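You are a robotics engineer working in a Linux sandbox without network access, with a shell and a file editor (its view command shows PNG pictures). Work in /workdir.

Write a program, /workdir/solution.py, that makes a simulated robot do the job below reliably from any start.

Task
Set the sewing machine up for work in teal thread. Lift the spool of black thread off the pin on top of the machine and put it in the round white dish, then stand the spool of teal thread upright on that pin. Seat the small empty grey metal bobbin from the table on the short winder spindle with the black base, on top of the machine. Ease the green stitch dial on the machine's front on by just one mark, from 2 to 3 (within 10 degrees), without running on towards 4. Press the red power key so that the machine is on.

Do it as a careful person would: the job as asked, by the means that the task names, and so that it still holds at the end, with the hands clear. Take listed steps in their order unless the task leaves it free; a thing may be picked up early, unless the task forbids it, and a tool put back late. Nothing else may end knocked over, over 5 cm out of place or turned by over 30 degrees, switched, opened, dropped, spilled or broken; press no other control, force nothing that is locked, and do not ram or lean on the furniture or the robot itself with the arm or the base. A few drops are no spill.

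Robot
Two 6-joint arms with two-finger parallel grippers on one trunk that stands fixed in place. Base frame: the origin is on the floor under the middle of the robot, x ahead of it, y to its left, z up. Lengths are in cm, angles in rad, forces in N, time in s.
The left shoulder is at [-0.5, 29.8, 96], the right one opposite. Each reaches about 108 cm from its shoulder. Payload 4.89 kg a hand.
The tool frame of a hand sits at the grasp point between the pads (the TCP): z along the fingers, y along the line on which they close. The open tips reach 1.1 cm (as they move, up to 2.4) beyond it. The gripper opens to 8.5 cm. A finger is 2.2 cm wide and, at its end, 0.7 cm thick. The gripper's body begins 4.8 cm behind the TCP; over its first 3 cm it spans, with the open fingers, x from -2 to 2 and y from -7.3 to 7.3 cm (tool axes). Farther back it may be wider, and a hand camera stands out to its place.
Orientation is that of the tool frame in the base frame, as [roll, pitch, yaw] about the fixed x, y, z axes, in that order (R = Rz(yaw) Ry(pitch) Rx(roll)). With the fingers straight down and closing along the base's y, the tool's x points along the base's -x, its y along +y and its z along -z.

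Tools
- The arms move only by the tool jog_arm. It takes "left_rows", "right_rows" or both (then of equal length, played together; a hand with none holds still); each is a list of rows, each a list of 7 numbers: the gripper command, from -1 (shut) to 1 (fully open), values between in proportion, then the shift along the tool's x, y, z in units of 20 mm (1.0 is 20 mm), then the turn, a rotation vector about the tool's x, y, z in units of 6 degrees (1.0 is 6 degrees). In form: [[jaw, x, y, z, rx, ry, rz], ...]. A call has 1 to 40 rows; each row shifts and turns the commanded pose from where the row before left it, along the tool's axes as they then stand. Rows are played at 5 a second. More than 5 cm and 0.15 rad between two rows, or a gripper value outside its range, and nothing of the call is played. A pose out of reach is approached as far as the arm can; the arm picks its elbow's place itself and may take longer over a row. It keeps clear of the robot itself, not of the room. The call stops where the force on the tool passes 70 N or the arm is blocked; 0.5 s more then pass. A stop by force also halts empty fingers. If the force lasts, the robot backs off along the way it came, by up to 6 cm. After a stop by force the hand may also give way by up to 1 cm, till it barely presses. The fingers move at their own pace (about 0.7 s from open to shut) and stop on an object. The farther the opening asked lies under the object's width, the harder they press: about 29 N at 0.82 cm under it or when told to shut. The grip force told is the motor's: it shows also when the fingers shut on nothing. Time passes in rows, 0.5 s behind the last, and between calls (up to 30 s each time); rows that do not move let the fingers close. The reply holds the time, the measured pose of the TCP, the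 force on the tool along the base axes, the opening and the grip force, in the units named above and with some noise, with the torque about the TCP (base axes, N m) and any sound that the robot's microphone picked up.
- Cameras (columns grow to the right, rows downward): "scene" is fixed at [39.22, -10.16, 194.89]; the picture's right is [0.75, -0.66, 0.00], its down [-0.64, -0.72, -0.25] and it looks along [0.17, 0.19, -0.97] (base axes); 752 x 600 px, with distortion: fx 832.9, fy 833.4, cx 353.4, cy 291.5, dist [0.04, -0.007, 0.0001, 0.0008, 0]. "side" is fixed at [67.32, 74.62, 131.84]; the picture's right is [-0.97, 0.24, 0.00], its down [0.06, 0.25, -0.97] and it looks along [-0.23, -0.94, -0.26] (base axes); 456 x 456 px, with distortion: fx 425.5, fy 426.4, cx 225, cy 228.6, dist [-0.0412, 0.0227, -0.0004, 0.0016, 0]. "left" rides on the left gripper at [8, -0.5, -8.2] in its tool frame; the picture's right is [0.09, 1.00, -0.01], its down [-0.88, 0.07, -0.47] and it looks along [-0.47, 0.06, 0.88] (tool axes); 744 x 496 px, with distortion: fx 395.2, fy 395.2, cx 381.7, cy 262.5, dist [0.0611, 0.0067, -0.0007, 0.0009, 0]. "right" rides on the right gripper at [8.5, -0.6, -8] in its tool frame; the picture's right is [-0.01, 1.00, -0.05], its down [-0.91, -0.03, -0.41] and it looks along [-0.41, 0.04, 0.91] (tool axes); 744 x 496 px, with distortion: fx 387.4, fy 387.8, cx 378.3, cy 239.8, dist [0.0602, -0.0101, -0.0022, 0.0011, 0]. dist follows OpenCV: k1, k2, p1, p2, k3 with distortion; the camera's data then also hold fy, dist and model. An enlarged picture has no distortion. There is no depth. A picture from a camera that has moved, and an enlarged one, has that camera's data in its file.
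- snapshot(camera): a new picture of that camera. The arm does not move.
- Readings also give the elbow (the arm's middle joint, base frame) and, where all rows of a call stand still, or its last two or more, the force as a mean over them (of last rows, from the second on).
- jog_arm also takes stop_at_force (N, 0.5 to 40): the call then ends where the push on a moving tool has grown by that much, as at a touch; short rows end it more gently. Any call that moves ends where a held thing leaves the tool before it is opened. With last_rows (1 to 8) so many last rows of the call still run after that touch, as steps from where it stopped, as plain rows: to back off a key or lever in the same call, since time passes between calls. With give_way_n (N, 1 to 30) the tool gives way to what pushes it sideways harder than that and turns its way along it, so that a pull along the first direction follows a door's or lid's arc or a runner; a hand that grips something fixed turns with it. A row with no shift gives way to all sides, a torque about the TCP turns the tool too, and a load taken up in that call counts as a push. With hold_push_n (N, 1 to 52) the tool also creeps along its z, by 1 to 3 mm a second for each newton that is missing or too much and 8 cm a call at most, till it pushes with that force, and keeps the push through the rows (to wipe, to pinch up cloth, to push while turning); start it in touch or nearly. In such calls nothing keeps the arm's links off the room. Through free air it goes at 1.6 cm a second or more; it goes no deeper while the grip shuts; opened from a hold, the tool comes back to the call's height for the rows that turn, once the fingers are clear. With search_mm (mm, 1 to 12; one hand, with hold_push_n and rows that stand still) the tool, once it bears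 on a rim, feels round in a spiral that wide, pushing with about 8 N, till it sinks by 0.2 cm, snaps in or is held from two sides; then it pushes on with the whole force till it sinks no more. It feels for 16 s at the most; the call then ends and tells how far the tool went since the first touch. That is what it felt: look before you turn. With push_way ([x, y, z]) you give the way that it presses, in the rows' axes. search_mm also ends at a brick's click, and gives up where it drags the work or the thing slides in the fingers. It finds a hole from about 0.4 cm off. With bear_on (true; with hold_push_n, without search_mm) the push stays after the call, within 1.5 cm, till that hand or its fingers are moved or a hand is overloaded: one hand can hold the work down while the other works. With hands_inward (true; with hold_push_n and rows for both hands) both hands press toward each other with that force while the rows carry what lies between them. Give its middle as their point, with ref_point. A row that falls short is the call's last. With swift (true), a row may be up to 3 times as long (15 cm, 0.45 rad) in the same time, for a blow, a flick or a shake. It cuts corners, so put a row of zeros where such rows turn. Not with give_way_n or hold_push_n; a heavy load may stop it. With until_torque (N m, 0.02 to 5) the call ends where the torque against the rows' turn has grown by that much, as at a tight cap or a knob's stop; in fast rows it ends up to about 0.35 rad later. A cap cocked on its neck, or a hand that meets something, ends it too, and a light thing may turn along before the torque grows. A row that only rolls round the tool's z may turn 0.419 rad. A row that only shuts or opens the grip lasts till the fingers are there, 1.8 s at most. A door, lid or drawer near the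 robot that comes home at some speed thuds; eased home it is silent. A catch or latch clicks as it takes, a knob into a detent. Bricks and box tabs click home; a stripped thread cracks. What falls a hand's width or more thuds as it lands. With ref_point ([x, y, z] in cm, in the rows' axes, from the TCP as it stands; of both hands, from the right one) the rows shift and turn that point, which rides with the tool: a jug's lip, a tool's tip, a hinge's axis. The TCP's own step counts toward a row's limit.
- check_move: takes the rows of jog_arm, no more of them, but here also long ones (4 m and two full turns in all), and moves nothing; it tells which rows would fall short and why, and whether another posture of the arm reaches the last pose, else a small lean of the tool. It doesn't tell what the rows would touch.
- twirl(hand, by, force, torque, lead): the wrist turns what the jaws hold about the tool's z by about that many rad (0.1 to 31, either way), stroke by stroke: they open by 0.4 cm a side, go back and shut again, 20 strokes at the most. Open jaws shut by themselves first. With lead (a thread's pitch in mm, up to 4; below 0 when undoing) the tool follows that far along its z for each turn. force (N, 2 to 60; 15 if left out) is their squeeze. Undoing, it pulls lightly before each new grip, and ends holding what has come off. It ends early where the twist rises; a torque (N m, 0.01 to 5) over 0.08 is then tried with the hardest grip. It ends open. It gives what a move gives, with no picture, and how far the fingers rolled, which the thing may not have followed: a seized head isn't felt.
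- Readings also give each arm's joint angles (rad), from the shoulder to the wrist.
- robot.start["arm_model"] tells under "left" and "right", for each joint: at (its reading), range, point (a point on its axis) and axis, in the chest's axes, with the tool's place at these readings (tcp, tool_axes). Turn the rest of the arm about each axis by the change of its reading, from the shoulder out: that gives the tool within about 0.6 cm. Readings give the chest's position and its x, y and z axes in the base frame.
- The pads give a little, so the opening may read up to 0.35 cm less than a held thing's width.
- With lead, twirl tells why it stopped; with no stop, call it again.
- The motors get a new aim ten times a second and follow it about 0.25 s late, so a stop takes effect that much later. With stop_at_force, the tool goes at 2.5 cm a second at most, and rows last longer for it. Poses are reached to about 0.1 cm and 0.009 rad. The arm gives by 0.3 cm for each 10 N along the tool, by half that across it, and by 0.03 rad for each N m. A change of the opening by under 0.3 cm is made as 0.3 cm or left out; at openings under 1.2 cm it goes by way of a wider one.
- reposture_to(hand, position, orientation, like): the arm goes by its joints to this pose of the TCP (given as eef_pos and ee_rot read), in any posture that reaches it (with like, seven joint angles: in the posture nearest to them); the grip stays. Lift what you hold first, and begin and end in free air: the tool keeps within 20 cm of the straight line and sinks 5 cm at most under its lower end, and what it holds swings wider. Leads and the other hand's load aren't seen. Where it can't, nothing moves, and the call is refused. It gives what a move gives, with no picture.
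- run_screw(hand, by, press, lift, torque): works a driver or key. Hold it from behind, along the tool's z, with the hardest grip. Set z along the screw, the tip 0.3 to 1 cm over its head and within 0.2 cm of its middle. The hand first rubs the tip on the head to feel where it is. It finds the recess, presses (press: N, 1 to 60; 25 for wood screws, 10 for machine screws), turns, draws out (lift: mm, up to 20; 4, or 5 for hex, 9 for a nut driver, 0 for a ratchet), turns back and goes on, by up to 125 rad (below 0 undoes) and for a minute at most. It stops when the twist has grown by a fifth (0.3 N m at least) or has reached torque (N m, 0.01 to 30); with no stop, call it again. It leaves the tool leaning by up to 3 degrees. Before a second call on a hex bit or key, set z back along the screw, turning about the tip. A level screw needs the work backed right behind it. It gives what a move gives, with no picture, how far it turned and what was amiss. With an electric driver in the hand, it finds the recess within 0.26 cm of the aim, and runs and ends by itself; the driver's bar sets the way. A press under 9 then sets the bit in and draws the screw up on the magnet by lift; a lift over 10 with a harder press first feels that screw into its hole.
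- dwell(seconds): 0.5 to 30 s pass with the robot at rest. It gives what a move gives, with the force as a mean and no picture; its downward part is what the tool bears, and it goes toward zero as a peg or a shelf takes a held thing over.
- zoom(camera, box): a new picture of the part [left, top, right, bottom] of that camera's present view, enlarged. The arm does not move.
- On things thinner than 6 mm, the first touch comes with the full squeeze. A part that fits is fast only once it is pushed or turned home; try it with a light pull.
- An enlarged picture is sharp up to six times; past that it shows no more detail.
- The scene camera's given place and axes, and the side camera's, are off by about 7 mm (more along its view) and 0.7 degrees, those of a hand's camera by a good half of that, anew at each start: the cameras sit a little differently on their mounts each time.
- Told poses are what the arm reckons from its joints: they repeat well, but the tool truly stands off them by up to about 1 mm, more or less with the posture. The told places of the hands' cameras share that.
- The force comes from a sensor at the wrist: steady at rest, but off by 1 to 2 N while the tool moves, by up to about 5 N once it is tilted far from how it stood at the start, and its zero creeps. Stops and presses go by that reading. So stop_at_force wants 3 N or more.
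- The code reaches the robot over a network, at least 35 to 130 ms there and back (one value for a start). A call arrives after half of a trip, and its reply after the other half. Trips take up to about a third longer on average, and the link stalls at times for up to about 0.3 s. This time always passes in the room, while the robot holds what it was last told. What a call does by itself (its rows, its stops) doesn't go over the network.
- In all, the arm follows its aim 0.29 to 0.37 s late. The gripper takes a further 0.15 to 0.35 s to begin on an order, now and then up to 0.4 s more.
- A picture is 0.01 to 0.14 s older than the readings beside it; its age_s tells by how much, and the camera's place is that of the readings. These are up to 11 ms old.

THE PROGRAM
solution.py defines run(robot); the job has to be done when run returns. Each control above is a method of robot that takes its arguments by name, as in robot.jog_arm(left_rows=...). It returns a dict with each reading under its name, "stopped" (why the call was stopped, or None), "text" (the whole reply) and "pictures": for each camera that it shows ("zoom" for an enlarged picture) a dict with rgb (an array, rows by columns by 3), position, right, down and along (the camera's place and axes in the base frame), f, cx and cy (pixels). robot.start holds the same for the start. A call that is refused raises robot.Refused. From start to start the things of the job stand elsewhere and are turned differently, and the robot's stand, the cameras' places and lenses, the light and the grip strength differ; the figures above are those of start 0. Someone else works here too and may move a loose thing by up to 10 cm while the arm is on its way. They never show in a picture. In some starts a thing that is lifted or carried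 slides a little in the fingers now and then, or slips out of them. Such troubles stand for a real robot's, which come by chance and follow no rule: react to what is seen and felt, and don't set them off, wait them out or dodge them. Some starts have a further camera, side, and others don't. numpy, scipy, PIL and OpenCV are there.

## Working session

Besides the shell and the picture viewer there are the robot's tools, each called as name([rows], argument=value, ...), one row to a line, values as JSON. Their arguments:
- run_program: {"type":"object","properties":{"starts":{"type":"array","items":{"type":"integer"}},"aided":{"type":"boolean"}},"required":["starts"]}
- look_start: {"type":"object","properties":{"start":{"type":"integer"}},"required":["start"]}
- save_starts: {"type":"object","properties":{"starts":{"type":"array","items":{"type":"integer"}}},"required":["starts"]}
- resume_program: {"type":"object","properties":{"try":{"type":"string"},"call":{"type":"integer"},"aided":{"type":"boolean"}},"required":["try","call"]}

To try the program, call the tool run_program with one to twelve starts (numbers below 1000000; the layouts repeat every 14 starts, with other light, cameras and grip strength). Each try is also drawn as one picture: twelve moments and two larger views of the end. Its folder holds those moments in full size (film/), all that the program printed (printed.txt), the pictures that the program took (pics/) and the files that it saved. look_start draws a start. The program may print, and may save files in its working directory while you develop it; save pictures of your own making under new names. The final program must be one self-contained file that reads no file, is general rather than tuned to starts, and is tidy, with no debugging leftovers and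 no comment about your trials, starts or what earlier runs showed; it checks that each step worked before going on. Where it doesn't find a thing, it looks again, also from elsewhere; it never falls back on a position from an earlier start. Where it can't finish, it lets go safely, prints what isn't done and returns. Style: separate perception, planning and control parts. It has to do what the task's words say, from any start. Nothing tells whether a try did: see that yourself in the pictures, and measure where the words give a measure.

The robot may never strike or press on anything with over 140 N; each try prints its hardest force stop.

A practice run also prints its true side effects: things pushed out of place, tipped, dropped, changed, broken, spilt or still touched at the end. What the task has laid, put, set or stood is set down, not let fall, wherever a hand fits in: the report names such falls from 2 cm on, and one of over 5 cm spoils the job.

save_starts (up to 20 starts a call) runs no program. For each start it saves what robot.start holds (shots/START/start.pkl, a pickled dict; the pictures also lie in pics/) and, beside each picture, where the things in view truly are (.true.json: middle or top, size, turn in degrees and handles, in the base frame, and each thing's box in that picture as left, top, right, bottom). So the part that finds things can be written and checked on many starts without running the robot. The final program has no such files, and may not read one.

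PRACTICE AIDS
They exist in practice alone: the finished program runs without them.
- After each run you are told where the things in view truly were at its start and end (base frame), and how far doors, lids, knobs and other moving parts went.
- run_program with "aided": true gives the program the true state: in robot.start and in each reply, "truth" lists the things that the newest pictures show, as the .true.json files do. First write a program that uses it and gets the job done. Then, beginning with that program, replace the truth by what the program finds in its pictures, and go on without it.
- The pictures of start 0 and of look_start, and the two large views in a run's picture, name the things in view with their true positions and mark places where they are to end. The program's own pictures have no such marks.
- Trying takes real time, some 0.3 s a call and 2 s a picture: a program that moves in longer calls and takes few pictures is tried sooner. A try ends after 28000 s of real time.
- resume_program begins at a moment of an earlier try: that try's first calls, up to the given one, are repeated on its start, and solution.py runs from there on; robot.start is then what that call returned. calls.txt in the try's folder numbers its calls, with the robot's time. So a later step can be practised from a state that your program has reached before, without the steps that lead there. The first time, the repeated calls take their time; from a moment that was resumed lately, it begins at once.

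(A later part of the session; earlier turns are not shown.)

```bash
cd /workdir && cat > dev/mont.py <<'E'
import sys, cv2, numpy as np
def mont(ims, cols, w=None):
    w=w or ims[0].shape[1]
    ims=[cv2.resize(i,(w,int(i.shape[0]*w/i.shape[1])),interpolation=cv2.INTER_AREA if w<i.shape[1] else cv2.INTER_CUBIC) for i in ims]
    h=max(i.shape[0] for i in ims)
    ims=[np.pad(i,((0,h-i.shape[0]),(0,0),(0,0))) for i in ims]
    while len(ims)%cols: ims.append(np.zeros_like(ims[0]))
    return np.vstack([np.hstack(ims[i:i+cols]) for i in range(0,len(ims),cols)])
if __name__=='__main__':
    out,cols,w=sys.argv[1],int(sys.argv[2]),int(sys.argv[3])
    ims=[]
    for f in sys.argv[4:]:
        i=cv2.imread(f); cv2.putText(i,'/'.join(f.split('/')[-3::2]),(5,22),0,.7,(0,0,255),2); ims.append(i)
    cv2.imwrite(out,mont(ims,cols,w))
E
python3 dev/mont.py dev/m1.png 3 620 $(for s in 1 2 3 4 5 6 7 8 9; do echo shots/$s/pics/000_scene.png; done)
```

```text
(no output)
```

View /workdir/dev/m1.png

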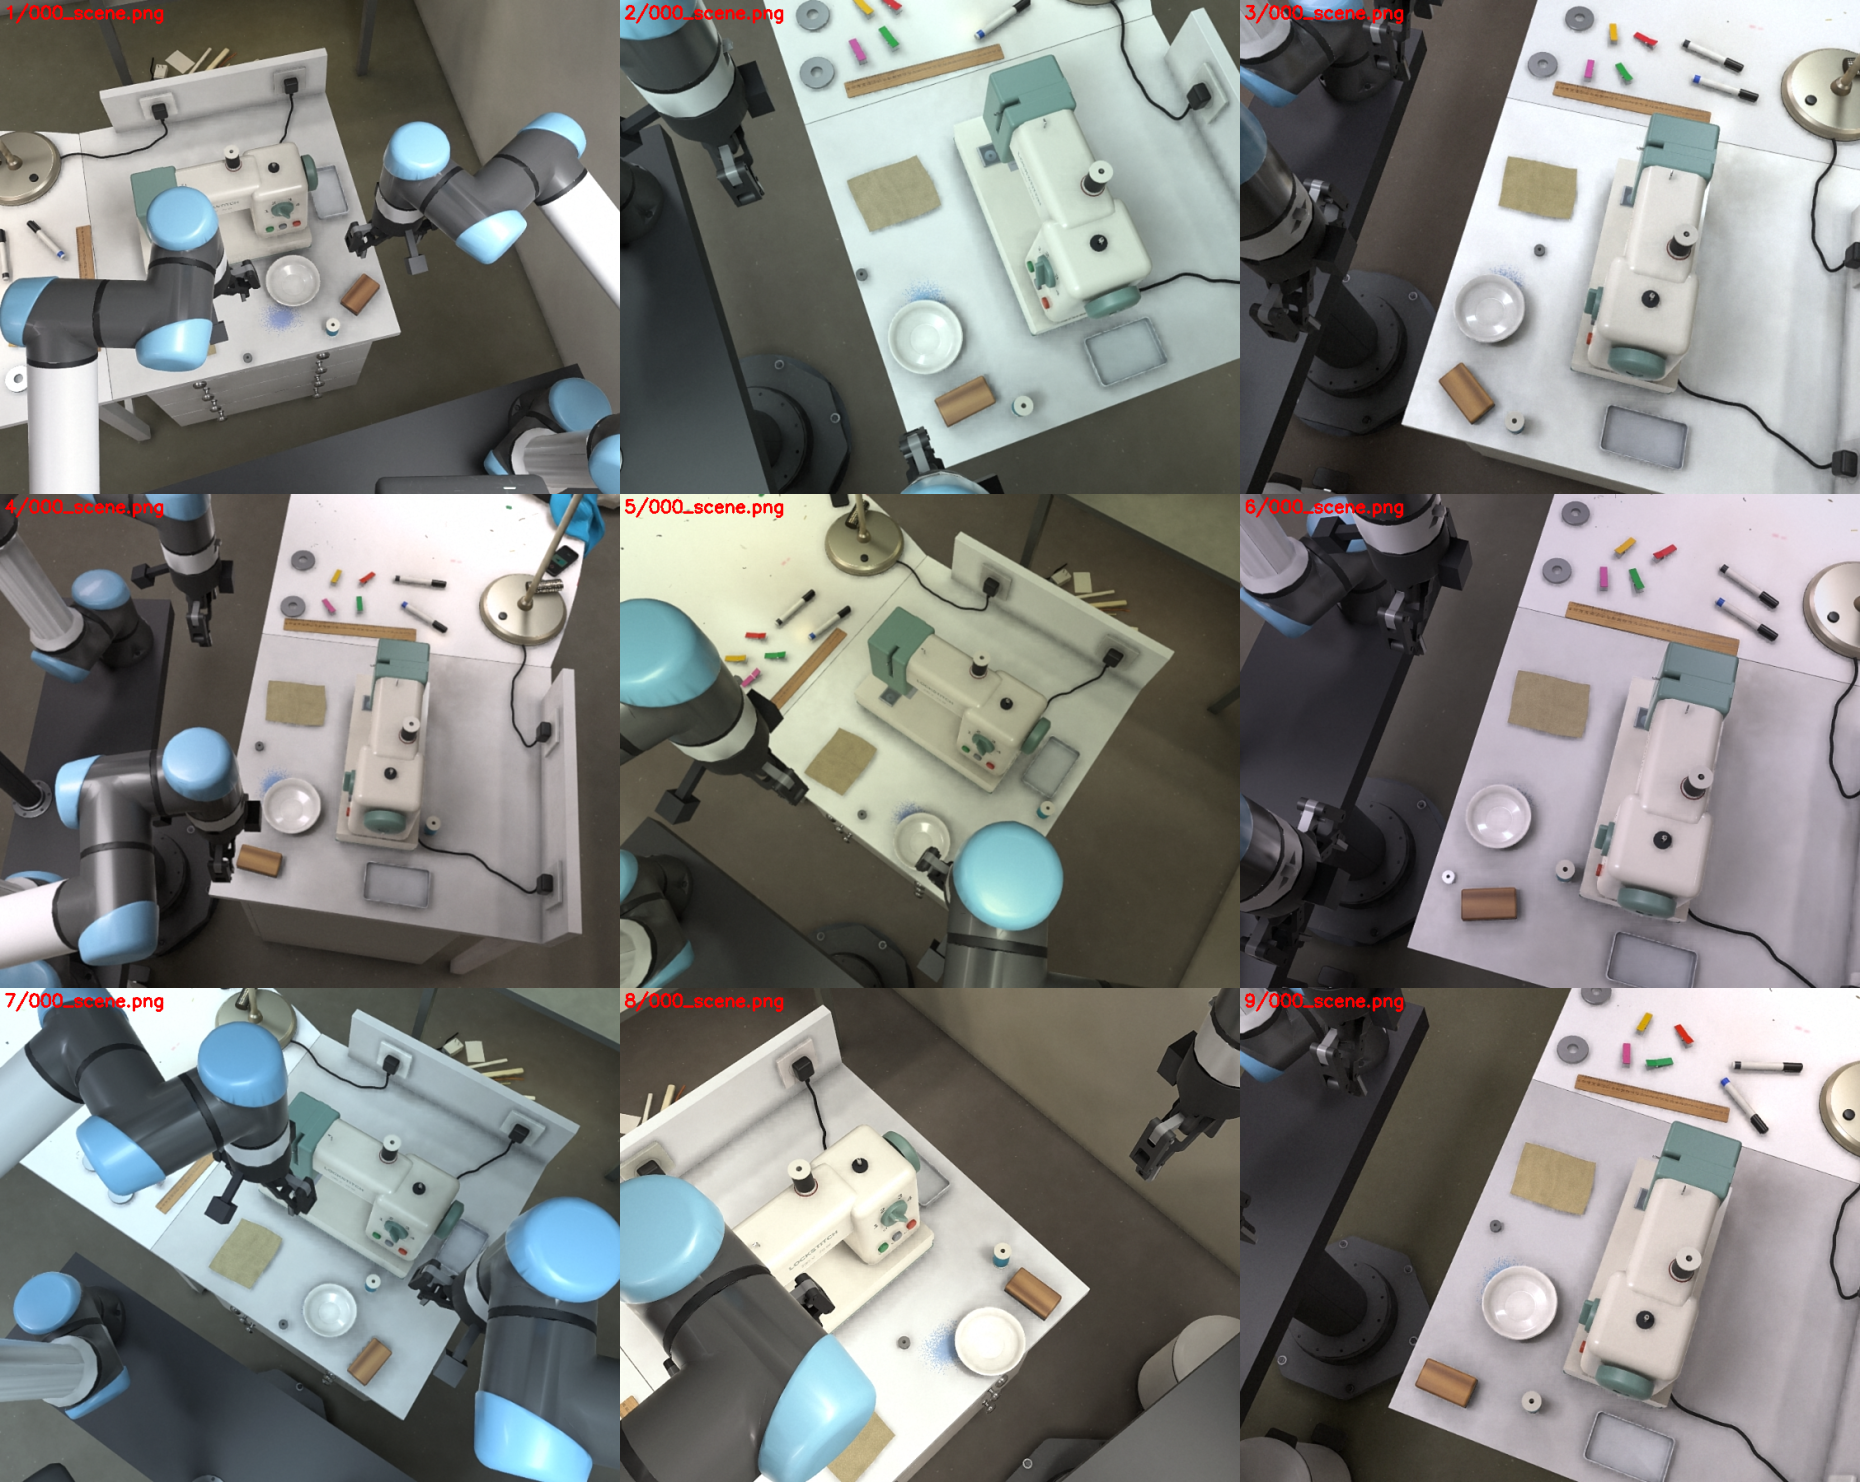

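```bash
cd /workdir && python3 dev/mont.py dev/m1.png 3 620 $(for s in 10 11 12 13 14 15; do echo shots/$s/pics/000_scene.png; done); python3 dev/mont.py dev/m2.png 3 620 $(for s in 1 2 4 6 7 8 10 11 13; do echo shots/$s/pics/000_right.png; done)
```

```text
(no output)
```

View /workdir/dev/m1.png

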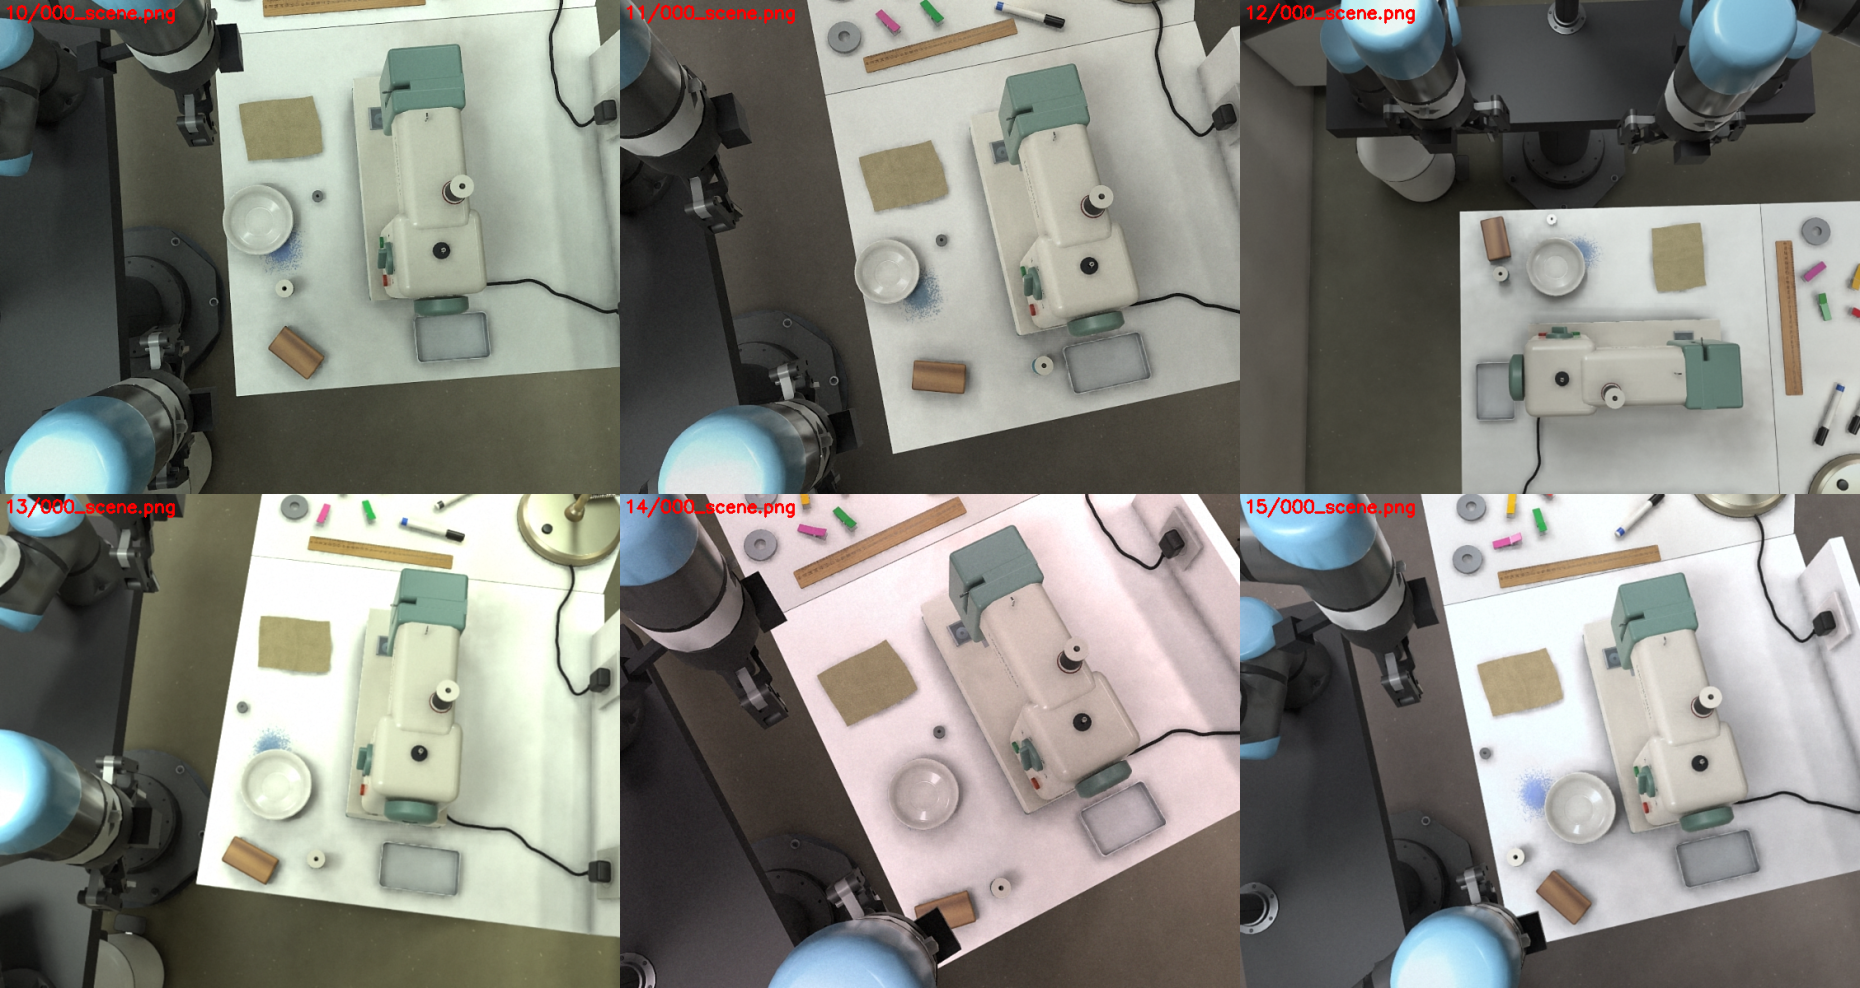

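View /workdir/dev/m2.png

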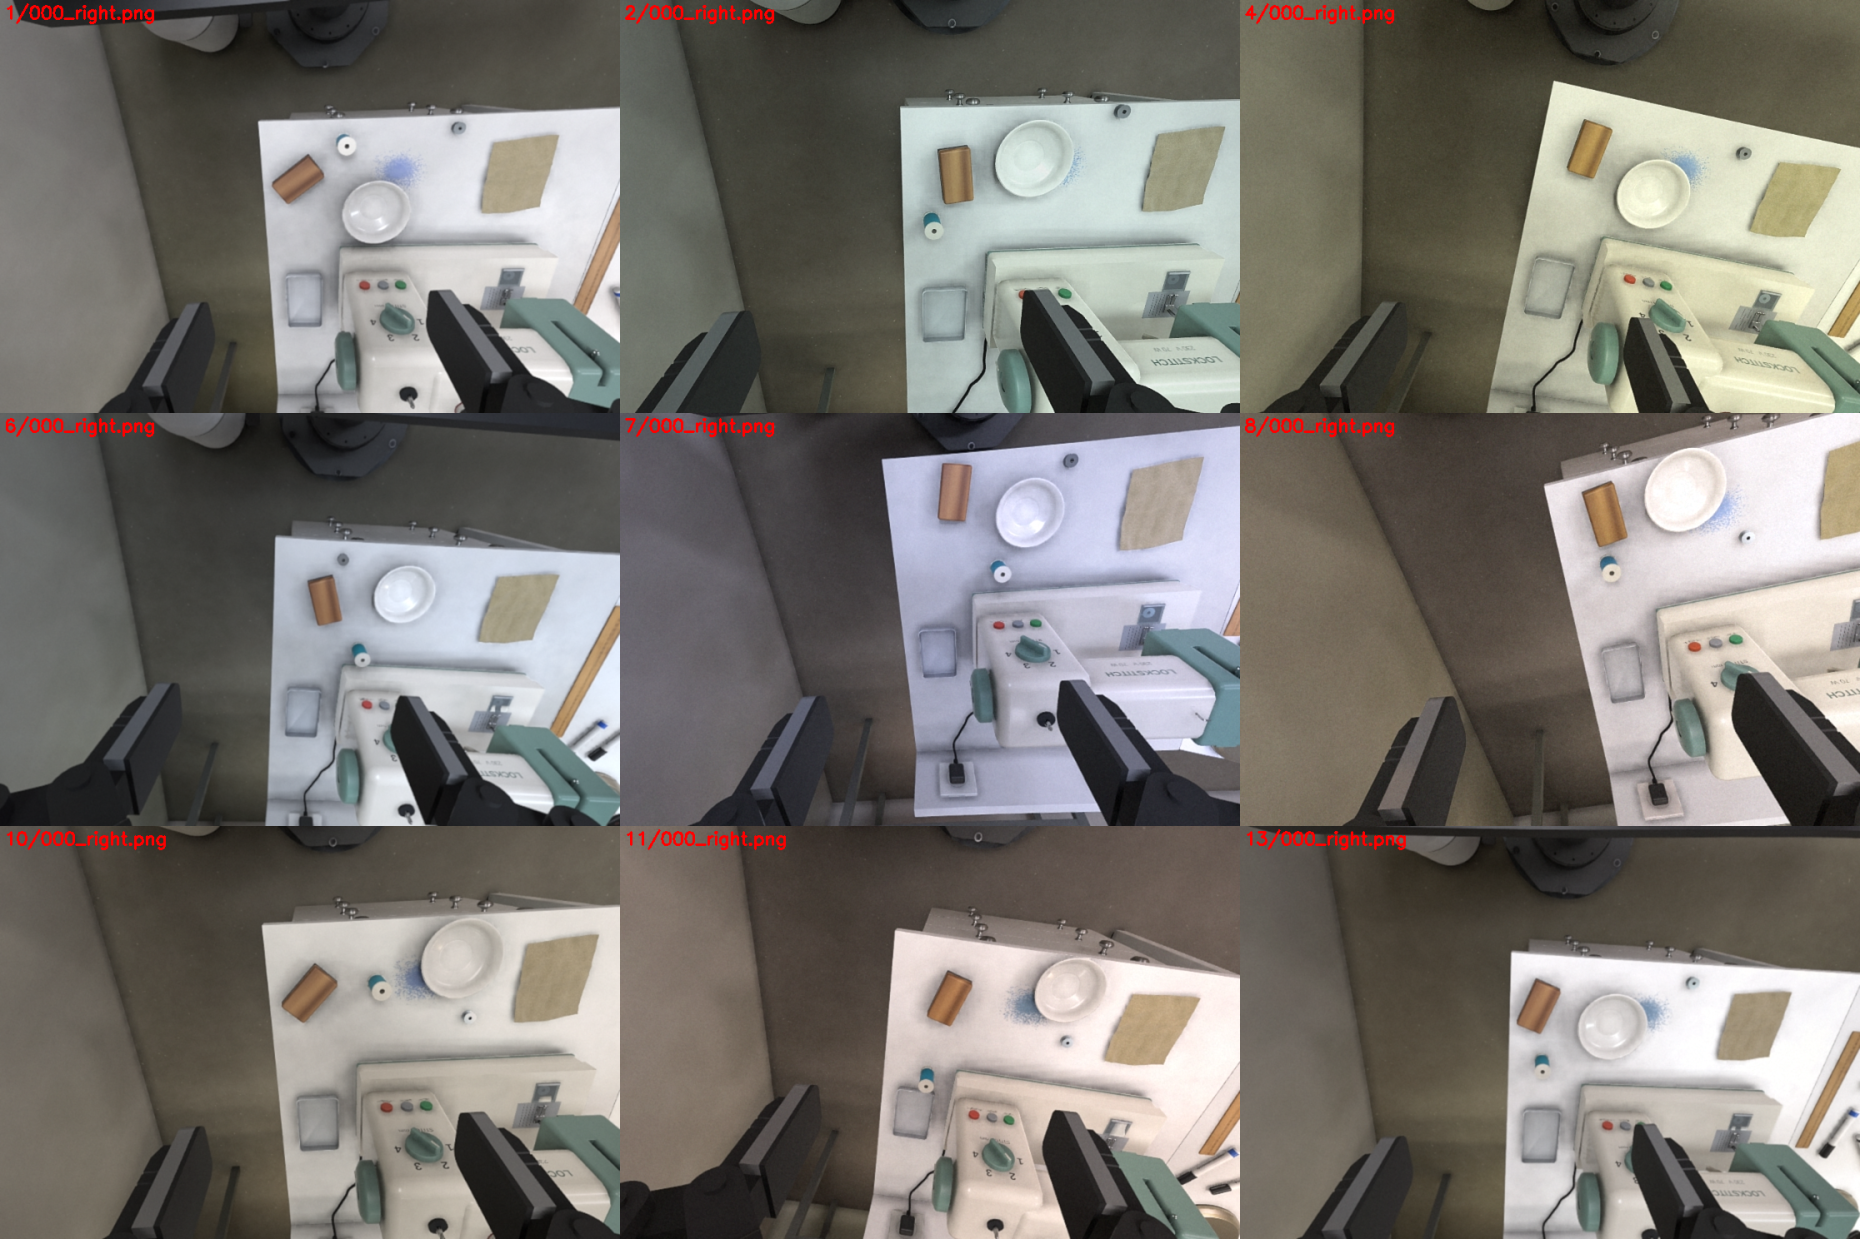

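```bash
cd /workdir && cat > dev/lib0.py <<'E'
import numpy as np, pickle, json
from scipy.spatial.transform import Rotation as Rot
def pose_of(r,h):
    T=np.eye(4); T[:3,:3]=Rot.from_euler('xyz',r[h+'_ee_rot']).as_matrix(); T[:3,3]=r[h+'_eef_pos']; return T
def mk(p,az=0,tilt=0,roll=0):
    R=Rot.from_euler('z',az,degrees=True)*Rot.from_euler('y',180-tilt,degrees=True)*Rot.from_euler('z',roll,degrees=True)
    T=np.eye(4); T[:3,:3]=R.as_matrix(); T[:3,3]=p; return T
class H:
    def __init__(s,robot,h):
        s.robot=robot; s.h=h; s.r=robot.start; s.jaw=1.0
    @property
    def T(s): return pose_of(s.r,s.h)
    def rows(s,A,B,step=4.0,turn=0.13):
        rv=Rot.from_matrix(A[:3,:3].T@B[:3,:3]).as_rotvec(); d=B[:3,3]-A[:3,3]
        n=max(1,int(np.ceil(max(np.linalg.norm(d)/step,np.linalg.norm(rv)/turn))))
        out=[]
        for i in range(n):
            R=A[:3,:3]@Rot.from_rotvec(rv*i/n).as_matrix()
            out.append([s.jaw]+list(map(float,R.T@d/n/2))+list(map(float,np.degrees(rv/n)/6)))
        return out
    def jog(s,rows,**k):
        s.r=s.robot.jog_arm(**{s.h+'_rows':rows},**k); return s.r
    def go(s,B,step=4.0,turn=0.13,**k):
        rows=s.rows(s.T,B,step,turn)
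        for i in range(0,len(rows),40):
            s.jog(rows[i:i+40],**k)
            if s.r['stopped']: print('STOP',s.r['stopped']); break
        E=np.linalg.inv(B)@s.T
        print(s.h,'go',np.round(B[:3,3],2),'err',np.round(s.T[:3,3]-B[:3,3],2),np.round(Rot.from_matrix(E[:3,:3]).as_rotvec(),4),s.r[s.h+'_joint angles'],s.r[s.h+'_force'],s.r['time_s'],list(s.r['pictures']))
        return s.r
    def grip(s,w,n=1):
        s.jaw=max(-1,min(1,w/8.5*2-1)); s.jog([[s.jaw,0,0,0,0,0,0]]*n)
        print('grip',w,s.r[s.h+'_grip_width'],s.r[s.h+'_grip_force'],s.r[s.h+'_force'],s.r['time_s'])
def thing(r,name):
    return [t for t in r['truth'] if t['name']==name]
E
cat dev/lib0.py - > solution.py <<'E'
def zoom_at(robot,cam,p,half):
    pic=robot.snapshot(camera=cam)['pictures'][cam]
    d=np.array(p)-pic['position']; u=pic['cx']+pic['f']*d@pic['right']/(d@pic['along']); v=pic['cy']+pic['f']*d@pic['down']/(d@pic['along'])
    r=half*pic['f']/(d@pic['along'])
    try:
        z=robot.zoom(camera=cam,box=[int(u-r*1.5),int(v-r),int(u+r*1.5),int(v+r)])
        print([int(u-r*1.5),int(v-r),int(u+r*1.5),int(v+r)],{k:(v if k!='rgb' else v.shape) for k,v in z['pictures']['zoom'].items()}, z['text'])
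    except robot.Refused as e: print('refused',e)
def run(robot):
    s=robot.start
    print([m for m in dir(robot) if not m.startswith('_')])
    R=H(robot,'right'); L=H(robot,'left')
    pin=np.array(thing(s,'spool pin')[0]['top']); wd=np.array(thing(s,'bobbin winder spindle')[0]['top'])
    dial=np.array(thing(s,'stitch length dial')[0]['centre']); key=np.array(thing(s,'sewing machine power key')[0]['centre'])
    bob=np.array(thing(s,'empty bobbin')[0]['centre']); teal=min((np.array(t['centre']) for t in thing(s,'spool of thread')),key=lambda p:p[2])
    dish=np.array(thing(s,'sorting dish')[0]['top'])
    r=L.go(mk([38,45,130])); print(r['text']); print({k:v for k,v in r.items() if k not in('pictures','text')})
    R.go(mk(teal+[0,0,7],0,15)); zoom_at(robot,'right',teal,3.5)
    R.go(mk(dish+[0,0,12],0,10)); zoom_at(robot,'right',dish,7)
    R.go(mk(bob+[-1,0,7],0,15)); zoom_at(robot,'right',bob,2); robot.snapshot(camera='side')
    R.go(mk([48,-4,100],0,30))
    R.go(mk([55,-4,120],0,30))
    R.go(mk(wd+[-2,0,5],0,40)); zoom_at(robot,'right',wd,2); zoom_at(robot,'right',pin+[0,0,2.5],3.5); zoom_at(robot,'side',wd+[-10,0,10],18)
    R.go(mk([50,-4,115],0,50))
    R.go(mk(dial+[-8,0,3],0,80)); zoom_at(robot,'right',dial,5); zoom_at(robot,'right',key,4); zoom_at(robot,'side',dial+[-20,0,3],18);zoom_at(robot,'scene',dial+[-20,0,3],15)
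E
```

```text
(no output)
```

run_program(starts=[0], aided=true)

```text
start 0: the program ran to its end; ended at 21 s after 30 calls; force stops 0; side effects: none; picture: runs/002_start0/film.png
truly, at the start (base frame, cm): spool of thread middle [71.3, 3.1, 109.9], turned -94.0 degrees; sorting dish top [46.5, 1.1, 80.5], turned 172.0 degrees; spool of thread middle [49.3, -18.1, 82.3], turned 20.0 degrees; spool pin top [71.3, 3.1, 107.4], turned -94.0 degrees; empty bobbin middle [54.3, 9.1, 80.3], turned -126.0 degrees; bobbin winder spindle top [68.2, -4.7, 107.2], turned -94.0 degrees; stitch length dial middle [61.2, -4.4, 100.6], turned to -30.0 degrees (shut -90.0, open 90.0); sewing machine power key middle [61.3, -7.5, 92.0], slid to -0.0 (shut 0.0, open 0.3); take-up lever middle [66.0, 19.2, 105.4], slid to 0.01 (shut 0.0, open 5.0); bobbin winder middle [68.2, -4.7, 107.2], slid to 0.0 (shut 0.0, open 1.2)
truly, at the end (base frame, cm): spool of thread middle [71.3, 3.1, 109.9], turned -94.0 degrees; sorting dish top [46.5, 1.1, 80.5], turned 172.0 degrees; spool of thread middle [49.3, -18.1, 82.3], turned 20.0 degrees; spool pin top [71.3, 3.1, 107.4], turned -94.0 degrees; empty bobbin middle [54.3, 9.1, 80.3], turned -126.0 degrees; bobbin winder spindle top [68.2, -4.7, 107.2], turned -94.0 degrees; stitch length dial middle [61.2, -4.4, 100.6], turned to -30.0 degrees (shut -90.0, open 90.0); sewing machine power key middle [61.3, -7.5, 92.0], slid to -0.0 (shut 0.0, open 0.3); reverse key middle [61.6, -4.3, 92.0], slid to -0.0 (shut 0.0, open 0.3); sew key middle [61.8, -1.3, 92.0], slid to -0.0 (shut 0.0, open 0.3); bobbin winder middle [68.2, -4.7, 107.2], slid to 0.0 (shut 0.0, open 1.2); spring catch of the winder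 spindle middle [68.2, -5.0, 108.0], slid to 0.0 (shut 0.0, open 0.2); handwheel middle [67.9, -12.4, 101.3], turned to -0.0 degrees (shut 0.0, open 360.0); sewing machine middle [69.2, 8.3, 96.1], turned -94.0 degrees; sorting dish middle [46.5, 1.1, 81.6], turned 172.0 degrees; presser foot lever middle [71.1, 13.1, 94.3], turned to -0.0 degrees (shut 0.0, open 50.0)
truly, parts that move: stitch length dial turns from -90 (shut) to 90 (open) degrees: -30 at the start, -30 to -30 on the way, -30 at the end; sewing machine power key slides from 0 (shut) to 3 (open) mm: -0 at the start, -0 to -0 on the way, -0 at the end; take-up lever slides from 0 (shut) to 50 (open) mm: 0.1 at the start, 0.1 to 0.1 on the way, 0.1 at the end; bobbin winder slides from 0 (shut) to 12 (open) mm: 0 at the start, 0 to 0 on the way, 0 at the end; reverse key slides from 0 (shut) to 3 (open) mm: -0 at the start, -0 to -0 on the way, -0 at the end; sew key slides from 0 (shut) to 3 (open) mm: -0 at the start, -0 to -0 on the way, -0 at the end; handwheel turns from 0 (shut) to 360 (open) degrees: -0 at the start, -0 to -0 on the way, -0 at the end; bobbin cover slides from 0 (shut) to 38 (open) mm: 0 at the start, 0 to 0 on the way, 0 at the end
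.546, 0.073, 0.0, 1.545, 2.077, 1.836, 0.489] [-0.4, 1.2, 0.8] 13.7 []
right go [ 66.2  -4.7 112.2] err [ 0.01 -0.01  0.  ] [-0.002   0.0051 -0.0043] [0.463, 0.271, 0.0, 1.614, 2.524, 1.859, 0.361] [-1.0, 1.2, 2.7] 15.3 []
[303, 210, 460, 315] {'position': array([ 54.54,  -5.35, 112.91]), 'right': array([-0.0209,  0.9989,  0.0425]), 'down': array([ 0.4409, -0.029 ,  0.8971]), 'along': array([ 0.8973,  0.0374, -0.4399]), 'f': 1840.6, 'cx': 357.1, 'cy': 142.5, 'age_s': 0.025, 'rgb': (500, 744, 3)} 4.75 times; it has an f, cx and cy of its own
[441, 261, 685, 424] {'position': array([ 54.54,  -5.35, 112.91]), 'right': array([-0.0208,  0.9989,  0.0425]), 'down': array([ 0.4408, -0.029 ,  0.8971]), 'along': array([ 0.8974,  0.0374, -0.4398]), 'f': 1203.9, 'cx': -185.0, 'cy': -65.4, 'age_s': 0.016, 'rgb': (500, 744, 3)} 3.11 times; it has an f, cx and cy of its own
[29, 101, 315, 291] {'position': array([ 67.32,  74.62, 131.84]), 'right': array([-0.9718,  0.2357,  0.    ]), 'down': array([ 0.0601,  0.2478, -0.9669]), 'along': array([-0.2279, -0.9397, -0.255 ]), 'f': 671.6, 'cx': 313.3, 'cy': 279.8, 'age_s': 0.097, 'rgb': (456, 456, 3)} 1.58 times; it has an f, cx and cy of its own
right go [ 50.  -4. 115.] err [-0.02  0.09 -0.05] [ 0.003  -0.0053  0.0055] [0.688, 0.005, 0.0, 1.957, 2.709, 2.084, 0.489] [-1.0, 0.9, 1.8] 17.9 []
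right go [ 53.2  -4.4 103.6] err [ 0.03  0.03 -0.04] [-0.0045  0.0052 -0.0056] [0.705, 0.525, 0.0, 2.124, 3.988, 2.257, 0.145] [-1.9, 1.4, 2.2] 19.5 []
[212, 124, 538, 341] {'position': array([43.84, -5.02, 96.64]), 'right': array([-0.0456,  0.9988,  0.017 ]), 'down': array([-0.2392, -0.0275,  0.9706]), 'along': array([0.9699, 0.0402, 0.2402]), 'f': 893.2, 'cx': 379.8, 'cy': 266.2, 'age_s': 0.043, 'rgb': (500, 744, 3)} 2.31 times; it has an f, cx and cy of its own
refused -70 is not a number from 0 to 496
[126, 170, 389, 346] {'position': array([ 67.32,  74.62, 131.84]), 'right': array([-0.9718,  0.2357,  0.    ]), 'down': array([ 0.0601,  0.2478, -0.9669]), 'along': array([-0.2279, -0.9397, -0.255 ]), 'f': 733.0, 'cx': 171.6, 'cy': 176.8, 'age_s': 0.101, 'rgb': (456, 456, 3)} 1.72 times; it has an f, cx and cy of its own
[123, 312, 540, 590] {'position': array([ 39.22, -10.16, 194.89]), 'right': array([ 0.748 , -0.6638,  0.    ]), 'down': array([-0.6429, -0.7245, -0.2486]), 'along': array([ 0.165 ,  0.186 , -0.9686]), 'f': 1505.7, 'cx': 415.4, 'cy': 29.0, 'age_s': 0.055, 'rgb': (599, 752, 3)} 1.81 times; it has an f, cx and cy of its own
```

```bash
cd /workdir && ls runs/002_start0 runs/002_start0/*/ ; head -c 3500 runs/002_start0/printed.txt; grep "right go" runs/002_start0/printed.txt; head -c 1000 runs/002_start0/calls.txt
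```

```text
runs/002_start0:
calls.txt
film
film.png
pics
printed.txt
solution.py

runs/002_start0/film/:
00_0s.png
01_0s.png
02_6s.png
03_6s.png
04_12s.png
05_12s.png
06_18s.png
07_18s.png
08_21s.png
09_21s.png
10_21s.png
11_21s.png

runs/002_start0/pics/:
000_left.json
000_left.png
000_right.json
000_right.png
000_scene.json
000_scene.png
000_side.json
000_side.png
004_right.json
004_right.png
005_zoom.json
005_zoom.png
007_right.json
007_right.png
008_zoom.json
008_zoom.png
010_right.json
010_right.png
011_zoom.json
011_zoom.png
012_side.json
012_side.png
017_right.json
017_right.png
018_zoom.json
018_zoom.png
019_right.json
019_right.png
020_zoom.json
020_zoom.png
021_side.json
021_side.png
022_zoom.json
022_zoom.png
026_right.json
026_right.png
027_zoom.json
027_zoom.png
028_right.json
028_right.png
029_side.json
029_side.png
030_zoom.json
030_zoom.png
031_scene.json
031_scene.png
032_zoom.json
032_zoom.png
['Refused', 'start']
left go [ 38.  45. 130.] err [-0.05 -0.06 -0.08] [ 0.0036 -0.002  -0.0016] [-0.525, -0.37, 0.0, 1.449, 1.077, 1.567, -0.524] [0.2, -0.4, 0.4] 2.6 []
time_s: 2.6
left_eef_pos: [37.95, 44.94, 129.92]
left_ee_rot: [-3.138, 0.002, -3.14]
left_force: [0.2, -0.4, 0.4]
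left_moment: [0.07, 0.02, 0.01]
left_grip_width: 8.51
left_grip_force: 0.2
left_joint angles: [-0.525, -0.37, 0.0, 1.449, 1.077, 1.567, -0.524]
left_elbow: [-7.0, 33.7, 135.58]
right_eef_pos: [34.44, -17.87, 133.02]
right_ee_rot: [3.142, 0.0, -3.142]
right_force: [0.2, 0.0, -0.1]
right_moment: [0.01, 0.02, -0.01]
right_grip_width: 8.51
right_grip_force: 0.1
right_joint angles: [0.335, -0.215, 0.0, 1.26, 1.044, 1.571, 0.335]
right_elbow: [-2.78, -44.31, 137.51]
left joints allow a turn about the tool's z of: [2.443, -3.491]
chest position: [-0.01, -0.0, 95.99]
chest axes: [[1.0, 0.0, 0.0], [0.0, 1.0, 0.0], [0.0, 0.0, 1.0]]
{'stopped': None, 'time_s': 2.6, 'left_eef_pos': [37.95, 44.94, 129.92], 'left_ee_rot': [-3.138, 0.002, -3.14], 'left_force': [0.2, -0.4, 0.4], 'left_moment': [0.07, 0.02, 0.01], 'left_grip_width': 8.51, 'left_grip_force': 0.2, 'left_joint angles': [-0.525, -0.37, 0.0, 1.449, 1.077, 1.567, -0.524], 'left_elbow': [-7.0, 33.7, 135.58], 'right_eef_pos': [34.44, -17.87, 133.02], 'right_ee_rot': [3.142, 0.0, -3.142], 'right_force': [0.2, 0.0, -0.1], 'right_moment': [0.01, 0.02, -0.01], 'right_grip_width': 8.51, 'right_grip_force': 0.1, 'right_joint angles': [0.335, -0.215, 0.0, 1.26, 1.044, 1.571, 0.335], 'right_elbow': [-2.78, -44.31, 137.51], "left joints allow a turn about the tool's z of": [2.443, -3.491], 'chest position': [-0.01, -0.0, 95.99], 'chest axes': [[1.0, 0.0, 0.0], [0.0, 1.0, 0.0], [0.0, 0.0, 1.0]], 'truth': [{'name': 'spool of thread', 'centre': [71.3, 3.1, 109.9], 'size': [3.1, 3.1, 5.0], 'yaw': -94.0, 'tilt': 0, 'foot_top_z': [107.4, 112.4]}, {'name': 'sorting dish', 'top': [46.5, 1.1, 80.5], 'size': [5.8, 5.8], 'yaw': 172.0}, {'name': 'spool of thread', 'centre': [49.3, -18.1, 82.3], 'size': [3.1, 3.1, 5.0], 'yaw': 20.0, 'tilt': 0, 'foot_top_z':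 [79.8, 84.8]}, {'name': 'spool pin', 'top': [71.3, 3.1, 107.4], 'size': [3.4, 3.4], 'yaw': -94.0}, {'name': 'empty bobbin', 'centre': [54.3, 9.1, 80.3], 'size': [2.1, 2.1, 1.2], 'yaw': -126.0, 'tilt': 0, 'foot_top_z': [79.8, 80.9]}, {'name': 'bobbin winder spindle', 'top': [68.2, -4.7, 107.2], 'size': [2.4, 2.4], 'yaw': -94.0}, {'name': 'stitch length dial', 'centre': [61.2, -4.4, 100.6], 'handles': [[60.6, -4.3, 100.6]], 'moves': 'turns', 'axis': [1.0, -0.08, 0.0], 'pivot': [61.9, -4.4, 100.6], 'now': -30.0, 'shut_open': [-90.0, 90.0]}, {'name': 'sewing machine power key', 'centre': [61.3, -7.5, 92.0], 'handles': [[61.0, -7.5, 92.0]], 'moves': 'slides', 'axis': [1.0, -0.08, 0.0], 'now': -0.0, 'shut_open': [0.0, 0.3]}, {'name': 'bobbin winder', 'centre': [68.2, -4.7, 107.2], 'handles': [[68.2, -4.7, 108.0]], 'moves': 'slides', 'axis': [-0.08, -1.0, 0.0], 'now': 0.0, 'shut_open': [0.0, 1.2]}]}
right go [ 49.3 -18.1  89.3] err [-0.06 -0.01  0.01] [0.004  0.0018 0.0015] [0.267, 0.115, 0.0, 2.251, 2.618, 1.642, 0.26] [0.1, 0.8, 1.2] 5.7 []
[254, 158, 504, 325] {'position': array([ 38.96, -18.67,  94.85]), 'right': array([0.0045, 0.999 , 0.0453]), 'down': array([ 0.776 , -0.0321,  0.63  ]), 'along': array([ 0.6308,  0.0322, -0.7752]), 'f': 1160.0, 'cx': 370.2, 'cy': 244.7, 'age_s': 0.016, 'rgb': (500, 744, 3)} 2.99 times; it has an f, cx and cy of its own
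right go [46.5  1.1 92.5] err [-0.right go [ 49.3 -18.1  89.3] err [-0.06 -0.01  0.01] [0.004  0.0018 0.0015] [0.267, 0.115, 0.0, 2.251, 2.618, 1.642, 0.26] [0.1, 0.8, 1.2] 5.7 []
right go [46.5  1.1 92.5] err [-0.03 -0.03  0.02] [-0.0019 -0.0055 -0.0016] [0.632, 0.29, 0.0, 1.873, 2.309, 1.676, 0.621] [-0.4, 0.1, 0.3] 7.8 []
right go [53.3  9.1 87.3] err [-0.03 -0.01 -0.02] [ 0.0003  0.0068 -0.0004] [0.688, 0.565, 0.0, 1.635, 2.4, 1.731, 0.67] [-0.5, 0.5, 0.4] 9.5 []
right go [ 48.  -4. 100.] err [-0.02 -0.08  0.02] [-0.0054 -0.0034 -0.0031] [0.621, 0.106, 0.0, 2.049, 2.599, 1.864, 0.552] [-0.6, 0.8, 0.9] 11.7 []
right go [ 55.  -4. 120.] err [-0.03  0.04 -0.04] [ 0.0024 -0.0004  0.0031] [0.546, 0.073, 0.0, 1.545, 2.077, 1.836, 0.489] [-0.4, 1.2, 0.8] 13.7 []
right go [ 66.2  -4.7 112.2] err [ 0.01 -0.01  0.  ] [-0.002   0.0051 -0.0043] [0.463, 0.271, 0.0, 1.614, 2.524, 1.859, 0.361] [-1.0, 1.2, 2.7] 15.3 []
right go [ 50.  -4. 115.] err [-0.02  0.09 -0.05] [ 0.003  -0.0053  0.0055] [0.688, 0.005, 0.0, 1.957, 2.709, 2.084, 0.489] [-1.0, 0.9, 1.8] 17.9 []
right go [ 53.2  -4.4 103.6] err [ 0.03  0.03 -0.04] [-0.0045  0.0052 -0.0056] [0.705, 0.525, 0.0, 2.124, 3.988, 2.257, 0.145] [-1.9, 1.4, 2.2] 19.5 []
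1 2.6 s jog_arm
2 5.7 s jog_arm
3 5.9 s snapshot
4 6.0 s zoom
5 7.8 s jog_arm
6 8.0 s snapshot
7 8.1 s zoom
8 9.5 s jog_arm
9 9.6 s snapshot
10 9.8 s zoom
11 9.9 s snapshot
12 11.7 s jog_arm
13 13.7 s jog_arm
14 15.3 s jog_arm
15 15.4 s snapshot
16 15.6 s zoom
17 15.7 s snapshot
18 15.9 s zoom
19 16.0 s snapshot
20 16.1 s zoom
21 17.9 s jog_arm
22 19.5 s jog_arm
23 19.7 s snapshot
24 19.8 s zoom
25 20.0 s snapshot
26 20.3 s snapshot
27 20.4 s zoom
28 20.5 s snapshot
29 20.7 s zoom
```

```bash
cd /workdir && P=runs/002_start0/pics; python3 dev/mont.py dev/m1.png 3 620 $P/004_right.png $P/005_zoom.png $P/008_zoom.png $P/010_right.png $P/011_zoom.png $P/017_right.png $P/018_zoom.png $P/020_zoom.png $P/026_right.png $P/027_zoom.png;  python3 dev/mont.py dev/m2.png 3 620 $P/012_side.png $P/022_zoom.png $P/030_zoom.png
```

```text
(no output)
```

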